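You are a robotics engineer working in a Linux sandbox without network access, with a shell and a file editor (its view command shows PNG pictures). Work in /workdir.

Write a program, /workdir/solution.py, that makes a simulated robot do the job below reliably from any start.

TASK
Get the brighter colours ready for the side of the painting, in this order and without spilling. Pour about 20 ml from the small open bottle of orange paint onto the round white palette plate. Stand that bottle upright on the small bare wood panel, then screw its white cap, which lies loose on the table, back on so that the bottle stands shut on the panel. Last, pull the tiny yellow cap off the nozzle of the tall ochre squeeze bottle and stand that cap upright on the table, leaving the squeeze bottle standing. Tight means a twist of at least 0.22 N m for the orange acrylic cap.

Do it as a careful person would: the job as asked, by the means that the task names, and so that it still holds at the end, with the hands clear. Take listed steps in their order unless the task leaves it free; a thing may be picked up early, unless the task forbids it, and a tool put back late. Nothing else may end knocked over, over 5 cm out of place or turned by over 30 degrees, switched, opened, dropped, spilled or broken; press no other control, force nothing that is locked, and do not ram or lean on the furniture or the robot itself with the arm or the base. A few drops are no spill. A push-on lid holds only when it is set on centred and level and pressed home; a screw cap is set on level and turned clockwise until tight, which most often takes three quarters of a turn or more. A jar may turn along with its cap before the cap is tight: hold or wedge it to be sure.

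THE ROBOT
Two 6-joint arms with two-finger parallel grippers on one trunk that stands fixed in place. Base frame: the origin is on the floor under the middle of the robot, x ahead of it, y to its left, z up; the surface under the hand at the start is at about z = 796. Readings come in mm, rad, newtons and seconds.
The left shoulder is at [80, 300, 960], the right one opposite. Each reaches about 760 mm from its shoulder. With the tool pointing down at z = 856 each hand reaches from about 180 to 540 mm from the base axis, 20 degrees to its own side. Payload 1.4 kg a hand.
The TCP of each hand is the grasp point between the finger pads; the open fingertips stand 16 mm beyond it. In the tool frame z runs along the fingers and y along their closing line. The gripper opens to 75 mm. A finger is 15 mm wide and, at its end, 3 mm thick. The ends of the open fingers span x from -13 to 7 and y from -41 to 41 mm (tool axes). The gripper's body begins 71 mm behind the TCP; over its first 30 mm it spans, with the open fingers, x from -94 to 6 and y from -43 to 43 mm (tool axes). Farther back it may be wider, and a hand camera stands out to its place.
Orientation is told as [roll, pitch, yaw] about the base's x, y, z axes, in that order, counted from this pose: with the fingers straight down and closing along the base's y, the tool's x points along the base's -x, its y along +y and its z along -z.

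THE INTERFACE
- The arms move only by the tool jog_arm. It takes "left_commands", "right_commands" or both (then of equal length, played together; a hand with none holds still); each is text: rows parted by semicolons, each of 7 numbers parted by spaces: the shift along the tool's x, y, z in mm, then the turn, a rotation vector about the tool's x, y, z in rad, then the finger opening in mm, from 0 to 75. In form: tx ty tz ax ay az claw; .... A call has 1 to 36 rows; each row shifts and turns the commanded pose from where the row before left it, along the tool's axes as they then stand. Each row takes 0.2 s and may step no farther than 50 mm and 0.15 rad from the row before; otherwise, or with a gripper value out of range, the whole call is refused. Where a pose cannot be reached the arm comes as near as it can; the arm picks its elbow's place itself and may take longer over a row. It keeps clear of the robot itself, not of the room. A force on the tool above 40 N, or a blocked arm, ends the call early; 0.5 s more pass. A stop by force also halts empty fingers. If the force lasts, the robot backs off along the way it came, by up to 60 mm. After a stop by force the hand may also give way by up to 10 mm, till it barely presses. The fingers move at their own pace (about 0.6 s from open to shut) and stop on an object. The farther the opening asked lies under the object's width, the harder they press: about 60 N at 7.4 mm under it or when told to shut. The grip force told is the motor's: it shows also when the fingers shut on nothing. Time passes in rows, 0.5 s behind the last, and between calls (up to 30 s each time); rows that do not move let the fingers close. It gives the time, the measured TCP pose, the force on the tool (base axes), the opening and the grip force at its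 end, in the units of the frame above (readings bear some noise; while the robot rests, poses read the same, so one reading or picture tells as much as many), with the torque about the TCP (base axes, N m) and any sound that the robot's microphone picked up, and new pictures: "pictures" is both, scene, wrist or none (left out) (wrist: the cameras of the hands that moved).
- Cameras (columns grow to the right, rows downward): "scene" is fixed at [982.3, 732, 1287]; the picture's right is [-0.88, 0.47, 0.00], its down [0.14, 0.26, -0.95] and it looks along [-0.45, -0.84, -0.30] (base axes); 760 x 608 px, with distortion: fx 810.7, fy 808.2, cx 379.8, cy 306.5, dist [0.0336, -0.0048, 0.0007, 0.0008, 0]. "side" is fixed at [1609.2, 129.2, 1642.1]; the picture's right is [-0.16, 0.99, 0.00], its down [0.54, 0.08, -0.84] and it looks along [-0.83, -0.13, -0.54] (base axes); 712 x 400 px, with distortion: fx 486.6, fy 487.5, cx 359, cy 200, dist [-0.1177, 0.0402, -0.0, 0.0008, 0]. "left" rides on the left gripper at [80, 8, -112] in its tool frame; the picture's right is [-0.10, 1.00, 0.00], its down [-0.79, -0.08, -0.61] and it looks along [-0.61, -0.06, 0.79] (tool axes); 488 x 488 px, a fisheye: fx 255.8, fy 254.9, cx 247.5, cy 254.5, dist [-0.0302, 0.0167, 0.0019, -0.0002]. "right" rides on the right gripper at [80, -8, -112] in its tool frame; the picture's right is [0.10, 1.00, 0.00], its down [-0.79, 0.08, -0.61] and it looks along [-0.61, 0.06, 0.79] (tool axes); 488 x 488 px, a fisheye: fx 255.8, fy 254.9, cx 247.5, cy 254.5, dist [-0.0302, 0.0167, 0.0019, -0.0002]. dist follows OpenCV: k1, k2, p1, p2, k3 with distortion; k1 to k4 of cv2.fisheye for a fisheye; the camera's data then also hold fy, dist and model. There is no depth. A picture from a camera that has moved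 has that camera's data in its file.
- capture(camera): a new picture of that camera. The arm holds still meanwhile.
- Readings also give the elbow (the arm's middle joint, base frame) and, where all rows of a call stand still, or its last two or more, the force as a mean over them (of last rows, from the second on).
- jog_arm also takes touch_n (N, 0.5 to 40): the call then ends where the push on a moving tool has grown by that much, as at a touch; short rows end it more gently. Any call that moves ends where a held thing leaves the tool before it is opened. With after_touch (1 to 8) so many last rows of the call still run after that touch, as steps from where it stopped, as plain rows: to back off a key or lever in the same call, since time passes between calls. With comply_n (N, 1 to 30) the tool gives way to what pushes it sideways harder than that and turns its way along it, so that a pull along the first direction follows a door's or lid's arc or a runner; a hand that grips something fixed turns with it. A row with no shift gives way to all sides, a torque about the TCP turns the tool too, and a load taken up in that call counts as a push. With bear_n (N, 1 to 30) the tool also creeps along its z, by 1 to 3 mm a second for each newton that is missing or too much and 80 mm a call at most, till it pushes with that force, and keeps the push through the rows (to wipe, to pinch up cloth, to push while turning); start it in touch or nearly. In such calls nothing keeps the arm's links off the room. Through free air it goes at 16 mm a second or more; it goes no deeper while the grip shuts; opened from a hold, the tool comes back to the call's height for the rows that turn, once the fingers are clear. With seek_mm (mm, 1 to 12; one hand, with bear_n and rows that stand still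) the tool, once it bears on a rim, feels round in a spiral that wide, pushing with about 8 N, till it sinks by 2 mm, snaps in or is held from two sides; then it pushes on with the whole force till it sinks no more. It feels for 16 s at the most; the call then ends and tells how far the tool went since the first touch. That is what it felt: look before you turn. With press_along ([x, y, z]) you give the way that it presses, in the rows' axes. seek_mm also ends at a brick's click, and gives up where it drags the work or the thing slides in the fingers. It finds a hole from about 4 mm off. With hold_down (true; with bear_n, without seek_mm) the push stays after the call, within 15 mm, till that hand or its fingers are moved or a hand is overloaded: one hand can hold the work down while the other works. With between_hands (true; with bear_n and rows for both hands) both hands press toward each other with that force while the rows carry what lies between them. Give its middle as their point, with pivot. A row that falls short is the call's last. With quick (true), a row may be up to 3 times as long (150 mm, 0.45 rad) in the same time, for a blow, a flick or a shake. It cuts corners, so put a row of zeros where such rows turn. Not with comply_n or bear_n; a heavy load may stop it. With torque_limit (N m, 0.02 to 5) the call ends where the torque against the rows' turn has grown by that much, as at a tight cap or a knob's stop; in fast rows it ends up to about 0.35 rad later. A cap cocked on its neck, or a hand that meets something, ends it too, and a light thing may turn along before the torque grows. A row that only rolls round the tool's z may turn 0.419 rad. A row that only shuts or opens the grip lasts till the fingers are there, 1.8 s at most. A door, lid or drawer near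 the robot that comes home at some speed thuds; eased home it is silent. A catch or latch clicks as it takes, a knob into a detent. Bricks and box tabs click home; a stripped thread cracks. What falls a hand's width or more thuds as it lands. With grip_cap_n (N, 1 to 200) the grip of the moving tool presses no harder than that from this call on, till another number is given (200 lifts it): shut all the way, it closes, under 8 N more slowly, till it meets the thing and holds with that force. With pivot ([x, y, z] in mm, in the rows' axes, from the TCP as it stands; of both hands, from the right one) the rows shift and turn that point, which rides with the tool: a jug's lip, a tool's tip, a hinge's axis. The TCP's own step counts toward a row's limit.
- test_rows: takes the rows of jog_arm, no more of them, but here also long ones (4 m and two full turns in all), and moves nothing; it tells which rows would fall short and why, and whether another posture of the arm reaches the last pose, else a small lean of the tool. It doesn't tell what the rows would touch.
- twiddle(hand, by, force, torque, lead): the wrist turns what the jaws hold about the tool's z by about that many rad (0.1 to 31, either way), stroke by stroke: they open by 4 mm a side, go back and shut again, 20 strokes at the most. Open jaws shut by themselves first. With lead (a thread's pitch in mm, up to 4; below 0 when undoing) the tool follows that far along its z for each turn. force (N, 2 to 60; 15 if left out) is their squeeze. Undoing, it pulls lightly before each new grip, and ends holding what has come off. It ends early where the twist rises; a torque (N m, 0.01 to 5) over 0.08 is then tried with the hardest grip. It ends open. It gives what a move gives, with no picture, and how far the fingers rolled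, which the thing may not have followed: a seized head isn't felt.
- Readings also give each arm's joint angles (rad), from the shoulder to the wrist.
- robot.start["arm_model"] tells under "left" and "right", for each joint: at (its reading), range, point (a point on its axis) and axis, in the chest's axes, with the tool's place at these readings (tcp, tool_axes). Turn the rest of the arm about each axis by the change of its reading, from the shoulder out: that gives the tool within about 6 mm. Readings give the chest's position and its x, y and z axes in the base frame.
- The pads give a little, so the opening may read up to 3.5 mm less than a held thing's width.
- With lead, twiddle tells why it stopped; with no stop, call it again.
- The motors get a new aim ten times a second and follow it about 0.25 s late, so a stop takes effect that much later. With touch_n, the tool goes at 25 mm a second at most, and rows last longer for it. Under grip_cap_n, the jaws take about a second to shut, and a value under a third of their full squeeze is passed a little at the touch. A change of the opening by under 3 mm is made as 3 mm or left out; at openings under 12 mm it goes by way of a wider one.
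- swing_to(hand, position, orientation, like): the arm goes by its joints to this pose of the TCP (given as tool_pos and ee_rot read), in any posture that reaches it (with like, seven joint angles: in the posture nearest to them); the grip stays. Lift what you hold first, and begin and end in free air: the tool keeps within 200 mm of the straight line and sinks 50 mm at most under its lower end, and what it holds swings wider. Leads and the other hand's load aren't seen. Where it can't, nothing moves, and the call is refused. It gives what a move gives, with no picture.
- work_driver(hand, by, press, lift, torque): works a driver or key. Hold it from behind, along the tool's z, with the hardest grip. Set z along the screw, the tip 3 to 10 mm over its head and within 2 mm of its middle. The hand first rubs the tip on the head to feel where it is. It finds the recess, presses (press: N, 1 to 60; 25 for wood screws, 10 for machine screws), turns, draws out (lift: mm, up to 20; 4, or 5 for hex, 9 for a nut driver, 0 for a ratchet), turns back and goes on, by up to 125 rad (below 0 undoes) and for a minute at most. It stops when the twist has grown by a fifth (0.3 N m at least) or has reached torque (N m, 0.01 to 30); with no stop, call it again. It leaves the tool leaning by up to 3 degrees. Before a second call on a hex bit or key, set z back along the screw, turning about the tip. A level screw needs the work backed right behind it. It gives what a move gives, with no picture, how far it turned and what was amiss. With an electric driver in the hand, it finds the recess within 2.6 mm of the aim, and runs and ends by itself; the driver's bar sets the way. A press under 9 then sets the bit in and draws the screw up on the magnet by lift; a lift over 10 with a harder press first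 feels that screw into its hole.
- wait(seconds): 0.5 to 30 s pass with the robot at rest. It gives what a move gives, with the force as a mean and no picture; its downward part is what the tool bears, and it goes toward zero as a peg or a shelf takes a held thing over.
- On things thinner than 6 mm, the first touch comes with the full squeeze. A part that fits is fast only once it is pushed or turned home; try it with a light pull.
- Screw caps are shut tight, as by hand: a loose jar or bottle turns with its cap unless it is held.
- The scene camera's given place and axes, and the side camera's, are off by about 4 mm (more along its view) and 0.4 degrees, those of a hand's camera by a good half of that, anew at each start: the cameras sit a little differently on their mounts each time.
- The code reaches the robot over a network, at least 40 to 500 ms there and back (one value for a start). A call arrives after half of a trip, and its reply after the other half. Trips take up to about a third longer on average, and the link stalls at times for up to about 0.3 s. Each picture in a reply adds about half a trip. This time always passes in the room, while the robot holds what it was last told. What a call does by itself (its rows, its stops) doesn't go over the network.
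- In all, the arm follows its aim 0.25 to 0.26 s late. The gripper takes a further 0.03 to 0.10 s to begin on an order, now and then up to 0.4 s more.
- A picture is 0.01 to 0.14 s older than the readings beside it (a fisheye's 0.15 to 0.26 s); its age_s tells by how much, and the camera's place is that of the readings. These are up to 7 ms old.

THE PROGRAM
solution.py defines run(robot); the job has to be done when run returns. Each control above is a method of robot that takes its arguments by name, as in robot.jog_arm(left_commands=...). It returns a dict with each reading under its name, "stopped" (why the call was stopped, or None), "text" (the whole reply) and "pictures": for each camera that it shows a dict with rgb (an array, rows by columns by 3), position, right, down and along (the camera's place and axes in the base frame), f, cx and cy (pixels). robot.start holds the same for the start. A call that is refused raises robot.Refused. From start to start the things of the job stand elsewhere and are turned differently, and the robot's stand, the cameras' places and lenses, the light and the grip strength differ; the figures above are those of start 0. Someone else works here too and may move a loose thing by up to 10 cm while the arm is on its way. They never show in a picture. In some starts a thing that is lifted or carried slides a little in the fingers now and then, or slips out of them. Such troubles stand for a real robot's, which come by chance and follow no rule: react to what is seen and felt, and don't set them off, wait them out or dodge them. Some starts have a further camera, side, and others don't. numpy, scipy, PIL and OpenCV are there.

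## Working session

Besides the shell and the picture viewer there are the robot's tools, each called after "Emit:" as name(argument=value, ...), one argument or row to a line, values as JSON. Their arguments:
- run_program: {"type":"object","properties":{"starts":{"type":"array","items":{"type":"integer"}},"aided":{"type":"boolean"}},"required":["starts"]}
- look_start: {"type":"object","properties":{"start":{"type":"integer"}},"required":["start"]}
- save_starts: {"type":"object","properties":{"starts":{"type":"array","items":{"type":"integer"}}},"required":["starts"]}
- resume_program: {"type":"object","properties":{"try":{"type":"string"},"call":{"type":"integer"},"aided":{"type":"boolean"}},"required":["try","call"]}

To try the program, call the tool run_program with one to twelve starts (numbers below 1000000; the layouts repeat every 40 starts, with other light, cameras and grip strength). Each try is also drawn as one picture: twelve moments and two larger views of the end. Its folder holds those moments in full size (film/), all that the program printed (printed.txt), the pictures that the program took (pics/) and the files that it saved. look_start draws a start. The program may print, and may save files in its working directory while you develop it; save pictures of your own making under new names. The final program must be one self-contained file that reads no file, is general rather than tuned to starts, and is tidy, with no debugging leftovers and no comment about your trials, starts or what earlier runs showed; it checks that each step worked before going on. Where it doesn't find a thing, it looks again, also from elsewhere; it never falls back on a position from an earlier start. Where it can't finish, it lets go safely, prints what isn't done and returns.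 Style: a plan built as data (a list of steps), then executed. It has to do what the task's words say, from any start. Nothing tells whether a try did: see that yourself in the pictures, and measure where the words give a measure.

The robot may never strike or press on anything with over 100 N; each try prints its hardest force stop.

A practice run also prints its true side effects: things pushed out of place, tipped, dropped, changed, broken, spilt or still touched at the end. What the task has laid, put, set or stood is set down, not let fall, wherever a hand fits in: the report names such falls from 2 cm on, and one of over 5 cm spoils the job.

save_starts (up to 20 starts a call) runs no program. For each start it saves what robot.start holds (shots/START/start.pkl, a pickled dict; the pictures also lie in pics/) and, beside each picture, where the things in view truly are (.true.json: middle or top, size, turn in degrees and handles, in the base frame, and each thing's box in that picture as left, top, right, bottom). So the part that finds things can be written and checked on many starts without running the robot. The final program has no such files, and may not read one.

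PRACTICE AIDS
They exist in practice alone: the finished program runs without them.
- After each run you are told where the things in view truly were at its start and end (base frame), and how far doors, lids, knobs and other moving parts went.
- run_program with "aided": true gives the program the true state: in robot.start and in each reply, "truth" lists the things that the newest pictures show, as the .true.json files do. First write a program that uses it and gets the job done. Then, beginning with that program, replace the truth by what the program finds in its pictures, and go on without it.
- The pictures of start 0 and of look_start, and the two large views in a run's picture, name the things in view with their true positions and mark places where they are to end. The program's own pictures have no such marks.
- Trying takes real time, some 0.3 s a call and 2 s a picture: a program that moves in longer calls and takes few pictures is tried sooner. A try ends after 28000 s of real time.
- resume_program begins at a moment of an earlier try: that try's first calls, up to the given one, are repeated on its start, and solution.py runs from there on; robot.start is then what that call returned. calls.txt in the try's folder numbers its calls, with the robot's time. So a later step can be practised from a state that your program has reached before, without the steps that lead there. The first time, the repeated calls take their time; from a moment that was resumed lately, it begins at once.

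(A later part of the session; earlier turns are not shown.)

```bash
cd /workdir; python3 sm.py 030; wc -l src/*.py
```

```text
start364 sv4 | tb5 | po20 N:pla [3.5 6.8 11.2 15.2 18.8 21.2 @82.1] | sb8 N:pan P:bot | hb7 | tc7 | seat13 taps1 | scr41 str6 Mz[0.1,0.0,0.3,0.0,0.3,0.6,0.8] | lg3 | pt6 | st9 | w2
start368 sv4 | tb5 | po25 N:pla [0.2 5.6 10.0 14.4 18.5 21.4 @87.3] | sb7 N:pan | hb5 | tc5 | seat47 taps8 | scr45 str7 Mz[0.6,0.6,0.4,0.6,0.8,0.6,0.8] | lg3 | pt22 | st9 | w2
start374 sv4 | tb6 | po24 N:pla [0.2 2.0 6.3 10.5 14.5 17.7 19.7 @84.9] | sb7 N:pan | hb5 | tc6 | seat16 taps1 | scr38 str6 Mz[0.1,0.1,-0.1,0.4,0.4,0.4,0.7] | lg3 | pt9 | st9 | w2
start376 sv4 | tb5 | po23 N:pla [1.6 5.1 8.5 12.1 16.1 18.9 @86.0] | sb7 N:pan | hb7 | tc5 | seat10 taps0 | scr43 str7 Mz[0.1,0.1,0.2,-0.0,0.4,0.7,0.8] | lg3 | pt9 | st9 | w2
start380 sv4 | tb5 | po21 N:pla [1.3 3.2 5.7 9.3 12.0 15.8 18.0 @83.6] | sb7 N:pan | hb5 | tc11 | seat8 taps0 | scr40 str7 Mz[0.1,0.1,0.1,0.2,-0.0,0.6,0.8] | lg3 | pt8 N:squ | st9 | w2
start381 sv4 R:cap,cap,cap | tb5 | po28 N:pla [0.3 2.0 5.2 8.5 12.7 16.6 19.2 @87.8] | sb9 N:pan,pan P:pan,bot | hb8 R:bot,bot P:bot,bot,bot | tc8 | seat25 taps3 | scr6 str1 Mz[] FAILED | tc4 R:cap,cap,cap,cap,cap,cap,cap N:cap,cap,cap,cap,cap,cap,cap,cap FAILED | tc6 N:cap,cap,cap,cap,cap,cap,cap P:cap,cap FAILED | tc0 FAILED | tc0 FAILED | tc5 P:bot FAILED
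start382 sv4 | tb5 | po21 N:pla [0.7 2.4 4.2 6.9 9.8 12.7 15.8 18.6 20.1 @81.5] | sb10 N:pan,pan,pan P:pan,bot | hb13 | tc7 | seat36 taps5 | scr79 str13 Mz[0.1,0.1,0.3,0.3,-0.1,0.5,0.8] | lg3 | pt6 N:squ | st9 | w2
start383 sv4 | tb5 | po20 N:pla [0.3 2.9 6.5 10.3 14.4 18.2 20.0 @82.3] | sb7 N:pan | hb7 | tc10 | seat8 taps0 | scr47 str8 Mz[0.1,0.1,0.1,0.3,-0.1,0.4,0.6] | lg3 | pt12 N:squ | st9 | w2
start384 sv4 | tb10 | po26 N:pla [2.0 5.0 9.2 14.0 18.1 21.6 @86.3] | sb7 N:pan | hb5 | tc9 | seat21 taps3 | scr67 str11 Mz[0.1,0.4,0.4,0.0,0.3,0.6,0.8] | lg3 N:bot | pt10 N:squ | st10 | w2
start385 sv4 | tb11 | po23 [0.8 3.3 5.5 9.8 13.7 17.6 21.3 @84.6] | sb8 N:pan P:bot | hb5 | tc13 | seat16 taps1 | scr47 str8 Mz[0.1,0.1,0.1,-0.0,0.3,0.6,0.9] | lg3 | pt16 | st9 | w2
start387 sv4 R:squ,squ,pan,pan,cap,cap | tb5 | po28 N:pla,pla [1.0 3.5 5.9 9.8 13.5 17.0 19.6 @87.5] | sb8 N:pan P:bot | hb7 | tc15 | seat7 taps0 | scr38 str6 Mz[0.1,0.1,0.3,-0.1,0.4,0.6,0.8] | lg3 | pt8 | st9 | w2
start388 sv4 R:cap,cap,cap | tb7 P:bot STOP FAILED | tb6 | po4 N:pla [ @] STOP FAILED | tb0 | po22 [0.7 3.9 7.5 10.7 14.7 18.4 21.0 @81.7] | sb7 N:pan | hb7 | tc56 R:cap,cap,cap,cap,cap,cap N:cap,cap,cap STOP FAILED | tc6 | seat17 taps2 | scr38 str6 Mz[0.1,0.3,0.3,0.1,0.4,0.6,0.8] | lg8 N:bot,bot,bot,bot,bot,bot P:bot,bot,bot,bot,bot,bot,bot FAILED | lg8 N:bot,bot,bot,bot,bot P:bot,bot,bot,bot,bot,bot,bot,bot FAILED | lg10 N:bot,bot,bot,bot,bot P:bot,bot,bot,bot,bot,bot,bot,bot,bot FAILED
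  106 src/00_head.py
   83 src/10_kin.py
  194 src/20_view.py
  231 src/30_shapes.py
  291 src/40_belief.py
  200 src/50_arm.py
  154 src/60_job.py
  243 src/70_bottle.py
  239 src/80_caps.py
   72 src/90_run.py
 1813 total
```

View /workdir/runs/030_start388/film.png

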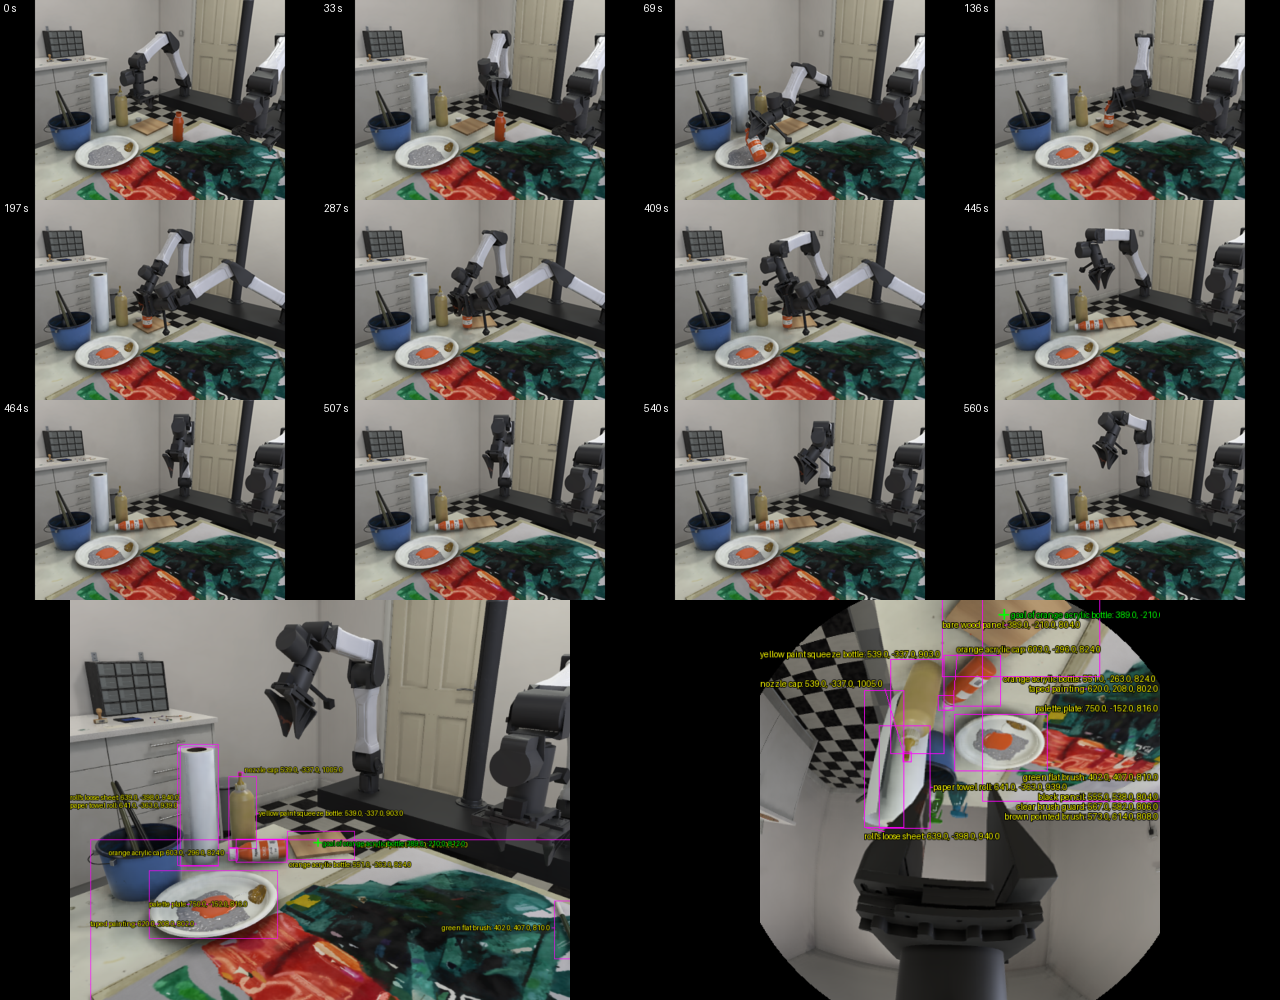

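```bash
cd /workdir; cat src/00_head.py src/10_kin.py src/20_view.py
```

```text
"""Pour orange paint on the palette, shut its bottle on the panel, uncap the squeeze bottle.

The arms' readings are some degrees off the truth, so a Kalman filter learns the joint
offsets and the cameras' mounts from the room's straight lines and from the outlines of
the things, and tracks those things. PLAN, at the end of the file, lists the steps.

Lengths are in mm and poses are 4 x 4 matrices in the base frame, unless told otherwise.
"""
from collections import namedtuple
from copy import copy

import cv2
import numpy as np
from scipy.sparse.csgraph import dijkstra
from scipy.spatial.transform import Rotation

HANDS = ("left", "right")
UP = np.array([0.0, 0.0, 1.0])
TABLE_Z, PAINTING_Z, PANEL_Z = 800.0, 805.0, 809.0
OPEN = 75.0


class Failed(Exception):
    """A step did not have its effect."""


# ---------------------------------------------------------------- geometry

def unit(v):
    v = np.asarray(v, float)
    return v / (np.linalg.norm(v, axis=-1, keepdims=True) + 1e-12)


def ramp(x, a, b):
    """0 at a, 1 at b, and constant beyond them."""
    return np.clip((x - a) / (b - a), 0, 1)


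def band(x, a, b, c, d):
    return np.minimum(ramp(x, a, b), ramp(x, d, c))


def rot(vector):
    vector = np.array(vector, float)
    return Rotation.from_rotvec(vector.reshape(-1, 3)).as_matrix().reshape(vector.shape + (3,))


def rotvec(matrix):
    return Rotation.from_matrix(matrix).as_rotvec()


def pose(position=(0, 0, 0), axes=np.eye(3)):
    position, axes = np.asarray(position, float), np.asarray(axes, float)
    result = np.zeros(np.broadcast_shapes(position.shape[:-1], axes.shape[:-2]) + (4, 4))
    result[..., :3, :3], result[..., :3, 3], result[..., 3, 3] = axes, position, 1
    return result


def inverse(a):
    return np.linalg.inv(a)


def carry(a, points):
    """Points given in frame a, in the frame that a is given in."""
    return np.asarray(points, float) @ a[:3, :3].T + a[:3, 3]


def nudge(a, change):
    """Shift a pose by change[:3] and turn it in place by change[3:]."""
    return pose(a[:3, 3] + change[:3], rot(change[3:]) @ a[:3, :3])


def difference(a, b):
    """The change that nudges b to a."""
    return np.r_[a[:3, 3] - b[:3, 3], rotvec(a[:3, :3] @ b[:3, :3].T)]


def shifted(a, by):
    return pose(a[:3, 3] + by, a[:3, :3])


def between(a, b, count):
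    """Evenly spaced poses from a (left out) to b."""
    change, share = difference(b, a), np.arange(1, count + 1)[:, None] / count
    return pose(a[:3, 3] + share * change[:3], rot(share * change[3:]) @ a[:3, :3])


def level(heading):
    """The level unit vector at a heading in degrees."""
    return np.array([np.cos(np.radians(heading)), np.sin(np.radians(heading)), 0])


def aim(heading, dip):
    """Axes of a tool that points along a heading, dip degrees below level, jaws level."""
    along = level(heading) * np.cos(np.radians(dip)) - UP * np.sin(np.radians(dip))
    across = level(heading + 90)
    return np.column_stack([np.cross(across, along), across, along])


def heading_of(tool):
    return np.degrees(np.arctan2(tool[1, 2], tool[0, 2]))


def spread(shift, turn):
    """Standard deviations of a pose from mm and degrees."""
    return np.r_[np.broadcast_to(shift, 3), np.radians(np.broadcast_to(turn, 3))]


# ---------------------------------------------------------------- the arms' build

SHOULDER = {"left": np.array([60.0, 300, 960]), "right": np.array([60.0, -300, 960])}
HIP, UPPER_ARM, FOREARM, WRIST_LINK, ELBOW_BEND = 20.0, 264.0, 252.2, 74.0, 0.2402
WRIST_IN_TOOL = np.array([-44.0, 0, -166.3])
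JOINT_LOW = np.array([-2.5, -1.536, 0.45, -1.536, -1.536, -2.059])
JOINT_HIGH = np.array([2.5, 2.059, 3.054, 1.536, 1.536, 2.059])

# Spheres (x, y, z, radius; tool axes) round one finger, and round the body and its camera.
FINGER_SPHERES = np.array([(0, 3, 8, 8), (-6, 5, -12, 13), (-18, 9, -34, 21),
                           (-30, 14, -56, 28), (-70, 10, -70, 22)], float)
BODY_SPHERES = np.array([(-20, 25, -86, 28), (-20, -25, -86, 28), (-68, 25, -86, 28),
                         (-68, -25, -86, 28), (-44, 0, -118, 36), (-44, 0, -160, 38),
                         (15, 0, -130, 12), (45, 0, -126, 12), (86, 0, -119, 20)], float)


def link(joints, angle):
    """Unit vectors in the arm's plane, at an angle from the vertical."""
    out = np.stack([np.cos(joints[..., 0]), np.sin(joints[..., 0]), 0 * angle], -1)
    return np.sin(angle)[..., None] * out + np.cos(angle)[..., None] * UP


def joint_points(hand, joints):
    """The shoulder, the elbow, the forearm's end and the wrist."""
    _, second, third, fourth = np.moveaxis(joints[..., :4], -1, 0)
    shoulder = SHOULDER[hand] + HIP * link(joints, 0 * second + np.pi / 2)
    elbow = shoulder + UPPER_ARM * link(joints, second)
    end = elbow + FOREARM * link(joints, second + third - ELBOW_BEND)
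    return shoulder, elbow, end, end + WRIST_LINK * link(joints, second + third + fourth)


def forward(hand, joints):
    """Tool poses of joint angles."""
    angles = np.stack([joints[..., 0], joints[..., 1:4].sum(-1), -joints[..., 4]], -1)
    axes = Rotation.from_euler("ZYX", angles).as_matrix() @ rot(joints[..., 5:] * UP)
    return pose(joint_points(hand, joints)[3] - axes @ WRIST_IN_TOOL, axes)


def solve(hand, tools):
    """Joint angles of tool poses, and the rad left to the nearest limit (below 0: no reach)."""
    wrist = tools[..., :3, 3] + tools[..., :3, :3] @ WRIST_IN_TOOL - SHOULDER[hand]
    first = np.arctan2(wrist[..., 1], wrist[..., 0])
    local = rot(-first[..., None] * UP) @ tools[..., :3, :3]
    side = np.arcsin(np.clip(local[..., 1, 2], -1, 1))
    pitch = np.arctan2(local[..., 0, 2], local[..., 2, 2]) % (2 * np.pi)
    out = np.hypot(wrist[..., 0], wrist[..., 1]) - HIP - WRIST_LINK * np.sin(pitch)
    up = wrist[..., 2] - WRIST_LINK * np.cos(pitch)
    cosine = (out ** 2 + up ** 2 - UPPER_ARM ** 2 - FOREARM ** 2) / (2 * UPPER_ARM * FOREARM)
    bend = np.arccos(np.clip(cosine, -1, 1))
    second = np.arctan2(out, up) - np.arctan2(FOREARM * np.sin(bend),
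                                              UPPER_ARM + FOREARM * np.cos(bend))
    third = bend + ELBOW_BEND
    rolled = rot(side[..., None] * [1, 0, 0]) @ rot(pitch[..., None] * [0, -1, 0]) @ local
    roll = np.arctan2(rolled[..., 1, 0], rolled[..., 0, 0])
    joints = np.stack([first, second, third, pitch - second - third, side, roll], -1)
    margin = np.minimum(joints - JOINT_LOW, JOINT_HIGH - joints).min(-1)
    return joints, margin - np.maximum(cosine - 1, 0)


def arm_spheres(hand, joints):
    """Spheres round the links of an arm."""
    shoulder, elbow, end, wrist = joint_points(hand, joints)
    forearm = joints[..., 1] + joints[..., 2]
    knee = elbow + 60 * link(joints, forearm - np.pi / 2) + 50 * link(joints, forearm)
    motor = link(joints, forearm + joints[..., 3] - np.pi / 2)
    centres = [shoulder + (elbow - shoulder) * share for share in (0.4, 0.6, 0.8, 1)]
    centres += [knee + (end - knee) * share for share in (0, 0.25, 0.5, 0.75, 1)]
    centres += [wrist + 45 * motor, (end + wrist) / 2 + 40 * motor]
    radii = np.array([36, 36, 36, 48, 45, 34, 34, 34, 42, 42, 36.0])
    centres = np.stack(centres, -2)
    return np.concatenate([centres, 0 * centres[..., :1] + radii[:, None]], -1)


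def hand_spheres(opening):
    finger = FINGER_SPHERES + [0, opening / 2, 0, 0]
    return np.vstack([finger, finger * [1, -1, 1, 1], BODY_SPHERES])


def read_pose(reply, hand):
    axes = Rotation.from_euler("xyz", reply[hand + "_ee_rot"]).as_matrix()
    return pose(reply[hand + "_tool_pos"], axes @ aim(0, 90))


# ---------------------------------------------------------------- pictures

def sample(image, pixels):
    """The image's values at an array of (column, row) places."""
    flat = pixels.reshape(-1, 2).astype(np.float32)
    padded = np.vstack([flat, np.zeros((1024 - len(flat) % 1024, 2), np.float32)])
    values = cv2.remap(image, padded.reshape(-1, 1024, 2), None, cv2.INTER_LINEAR,
                       borderMode=cv2.BORDER_REPLICATE)
    return values.reshape((-1,) + image.shape[2:])[:len(flat)].reshape(
        pixels.shape[:-1] + image.shape[2:])


def white_gain(rgb):
    """Channel gains that make the picture's commonest pale colour neutral."""
    colours = cv2.blur(rgb, (5, 5)).reshape(-1, 3)[::7].astype(float) + 1
    logs = np.log(colours[(colours.min(1) > 60) & (colours.max(1) < 245)])
    logs -= logs.mean(1, keepdims=True)
    cast = np.zeros(3)
    for width in (0.15, 0.08, 0.06):
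        near = logs[np.abs(logs - cast).max(1) < width]
        if len(near):
            cast = np.median(near, 0)
    return np.exp(-cast).astype(np.float32)


class View:
    """One picture, with its lens, its camera's pose and maps of the colours that matter."""

    def __init__(self, name, picture):
        self.name, self.rgb = name, picture["rgb"]
        left, _, right = np.linalg.svd(
            np.column_stack([picture[axis] for axis in ("right", "down", "along")]))
        self.told = self.pose = pose(picture["position"], left @ right)
        self.focal = np.array([picture["f"], picture.get("fy", picture["f"])])
        self.centre = np.array([picture["cx"], picture["cy"]])
        self.dist = np.array(picture.get("dist", np.zeros(5)), float)
        self.fisheye = picture.get("model") == "fisheye"

        self.image = self.rgb.astype(np.float32) * white_gain(self.rgb)
        smooth = cv2.GaussianBlur(self.image, (0, 0), 0.8)
        hue, sat, value = cv2.split(cv2.cvtColor(smooth / 255, cv2.COLOR_RGB2HSV))
        hue, lit = np.where(hue > 300, hue - 360, hue), ramp(value, 0.06, 0.12)
        self.logs = np.log(smooth + 10)
        self.like = {
            "orange": band(hue, -2, 5, 22, 28) * ramp(sat, 0.3, 0.45) * lit,
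            "paint": band(hue, -25, -15, 22, 28) * ramp(sat, 0.3, 0.45) * lit,      # its sheen is pinkish
            "ochre": band(hue, 37, 41, 56, 64) * ramp(sat, 0.2, 0.28) * lit,
            "wood": band(hue, 18, 24, 38, 42) * band(sat, 0.15, 0.23, 0.55, 0.7) * lit,
            "blue": band(hue, 195, 205, 235, 250) * ramp(sat, 0.3, 0.45),
            "white": ramp(sat, 0.26, 0.18) * ramp(value, 0.2, 0.35),
        }

        self.clear = np.zeros(self.rgb.shape[:2], np.float32)
        self.clear[3:-3, 3:-3] = 1
        if self.fisheye:
            rows, columns = np.indices(self.clear.shape)
            self.clear *= np.hypot(columns - self.centre[0], rows - self.centre[1]) < 1.04 * self.focal[0]
        self.framed = self.clear.copy()

    @property
    def eye(self):
        return self.pose[:3, 3]

    def lens(self, local):
        """Pixels of points given in the camera's axes."""
        k = self.dist
        if self.fisheye:
            off = np.hypot(local[..., 0], local[..., 1]) + 1e-9
            angle = np.minimum(np.arctan2(off, local[..., 2]), 1.5)
            square = angle * angle
            gain = 1 + square * (k[0] + square * (k[1] + square * (k[2] + square * k[3])))
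            return local[..., :2] * (angle * gain / off)[..., None] * self.focal + self.centre
        depth = np.maximum(local[..., 2], 1e-3)
        x, y = np.clip(local[..., 0] / depth, -1, 1), np.clip(local[..., 1] / depth, -1, 1)
        square = x * x + y * y
        gain = 1 + square * (k[0] + square * (k[1] + square * k[4]))
        bent = np.stack([x * gain + 2 * k[2] * x * y + k[3] * (square + 2 * x * x),
                         y * gain + 2 * k[3] * x * y + k[2] * (square + 2 * y * y)], -1)
        return bent * self.focal + self.centre

    def pixel(self, points):
        return self.lens((np.asarray(points, float) - self.eye) @ self.pose[:3, :3])

    def ray(self, pixels):
        """Unit directions of pixels, in the base frame."""
        flat = (pixels - self.centre) / self.focal
        for _ in range(8):
            if self.fisheye:
                angle = np.linalg.norm(flat, axis=-1, keepdims=True)
                local = np.concatenate([flat * np.sinc(angle / np.pi), np.cos(angle)], -1)
            else:
                local = np.concatenate([flat, np.ones_like(flat[..., :1])], -1)
            flat = flat + (pixels - self.lens(local)) / self.focal
        return unit(local) @ self.pose[:3, :3].T

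    def hide(self, points, rim=2):
        """Leave out of all later fits what lies in the convex outline of some points."""
        points = points[unit(points - self.eye) @ self.pose[:3, 2] > 0.05]
        if len(points):
            hull = cv2.convexHull(np.round(self.pixel(points)).astype(np.int32))
            cv2.fillConvexPoly(self.clear, hull, 0)
            cv2.polylines(self.clear, [hull], True, 0, 2 * rim + 1)


Fit = namedtuple("Fit", "pose information share count")


def fit_room(view, span):
    """The turn of the room's straight lines as seen, up to span degrees off the base's axes."""
    grey = cv2.cvtColor(view.rgb, cv2.COLOR_RGB2GRAY).astype(np.float32)
    grey = np.clip(grey * 230 / np.percentile(grey, 98), 0, 255).astype(np.uint8)
    found = cv2.createLineSegmentDetector(cv2.LSD_REFINE_STD, 0.8, 0.6, 1.0).detect(grey)[0]
    if found is None:
        return None
    lines = found.reshape(-1, 2, 2).astype(float)
    length = np.linalg.norm(lines[:, 0] - lines[:, 1], axis=1)
    usable = (length > 9) & (sample(cv2.erode(view.clear, np.ones((7, 7))), lines.mean(1)) > 0.5)
    if usable.sum() < 10:
        return None
    ends, length = view.ray(lines[usable]), length[usable]
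    normal, middle = unit(np.cross(ends[:, 0], ends[:, 1])), unit(ends.sum(1))
    leverage = np.maximum(np.sqrt(1 - middle ** 2), 0.2)

    steps = np.arange(-np.ceil(span), span + 0.1)
    turns = np.stack(np.meshgrid(steps, steps, steps), -1).reshape(-1, 3)
    turns = rot(np.radians(turns[np.linalg.norm(turns, axis=1) <= span]))
    misses = (np.abs(normal @ turns) / leverage).min(-1) / np.hypot(0.012, 0.3 / length)
    axes = turns[(np.exp(-0.5 * misses ** 2) @ np.minimum(length, 60)).argmax()]

    index = np.arange(len(length))
    for noise in [0.006] * 5 + [0.003] * 10:
        sigma = np.hypot(noise, 0.25 / length)
        misses = normal @ axes / leverage
        nearest = np.abs(misses).argmin(1)
        miss = misses[index, nearest]
        slope = np.cross(axes.T[nearest], normal) / leverage[index, nearest, None]
        weight = (1 + (miss / sigma / 2) ** 2) ** -2 / sigma ** 2
        information = slope.T @ (slope * weight[:, None]) + np.eye(3) * 100
        axes = rot(-np.linalg.solve(information, slope.T @ (weight * miss))) @ axes
    full = np.eye(6) * 1e-8
    full[3:, 3:] = information / 4
    agree = np.abs(miss) < 2.5 * sigma
    return Fit(pose(axes=axes), full, agree.mean(), agree.sum())


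def edge_strength(view, pixels, normals, reach, colour, plain):
    """How much like the edge of a thing the picture looks along each outward normal."""
    steps = np.arange(-reach - 2, reach + 2.01, 0.5)
    places = pixels[:, None] + steps[:, None] * normals[:, None]
    along = (normals[:, ::-1] * [1, -1])[:, None]
    values = 16 * np.sqrt(sum(sample(view.image, places + k * along) for k in (-1, 0, 1)) / 3 + 8)
    change = np.zeros(values.shape[:2], np.float32)
    change[:, 1:-1] = ((values[:, 2:] - values[:, :-2]) ** 2).sum(-1)
    strength = (change / (cv2.blur(change, (13, 1)) + 40)) ** 2
    if colour in view.like and colour != "white":
        inside = sample(view.like[colour], places - 2 * normals[:, None])
        outside = sample(view.like[colour], places + 2.5 * normals[:, None])
        strength *= np.where(plain[:, None], 0.3, 0.04 + inside * (1 - 0.8 * outside))
    return steps, strength


def fit_outline(view, shape, guess, slack, reach=5.0):
    """Move a shape from a guessed pose, within slack, till its outline lies on edges."""
    prior = np.diag(np.r_[slack, 0.4] ** -2.0)
    place, swell = guess, 0.0
    for sigma in np.geomspace(reach, 0.7, 5):
        points, outward, plain = shape.outline(place, view.eye)
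        seen = sample(view.framed if shape.own else view.clear, view.pixel(points)) > 0.5
        if seen.sum() < 8:
            return None
        points, outward, plain = points[seen], outward[seen], plain[seen]
        pixels = view.pixel(points)
        motion = np.stack([10 * (view.pixel(points + 0.1 * axis) - pixels) for axis in np.eye(3)], -1)
        tangents = np.einsum("nij,nj->ni", motion, np.cross(outward, unit(points - view.eye)))
        normals = unit(tangents)[:, ::-1] * [1, -1]
        normals *= np.sign(np.einsum("ni,nij,nj->n", normals, motion, outward))[:, None]
        shift = np.einsum("ni,nij->nj", normals, motion)
        slope = np.column_stack([shift, np.cross(points - place[:3, 3], shift), np.ones(len(shift))])
        steps, strength = edge_strength(view, pixels + swell * normals, normals,
                                        int(3 * sigma + 2), shape.colour, plain)
        so_far, change = np.r_[difference(place, guess), swell], np.zeros(7)
        for _ in range(6):
            votes = strength * np.exp(-0.5 * ((steps - (slope @ change)[:, None]) / sigma) ** 2)
            support = votes.sum(1)
            weight = support / (support + 0.5) * 0.5 / sigma ** 4      # coarse passes trust the guess
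            information = slope.T @ (slope * weight[:, None]) + prior
            wanted = votes @ steps / (support + 1e-9)
            change = np.linalg.solve(information, slope.T @ (weight * wanted) - prior @ so_far)
        place, swell = nudge(place, change[:6]), swell + change[6]
    good = support > 0.6
    information = inverse(inverse(information)[:6, :6])
    return Fit(place, information, good.sum() / max(seen.sum(), len(seen) / 2), good.sum())
```

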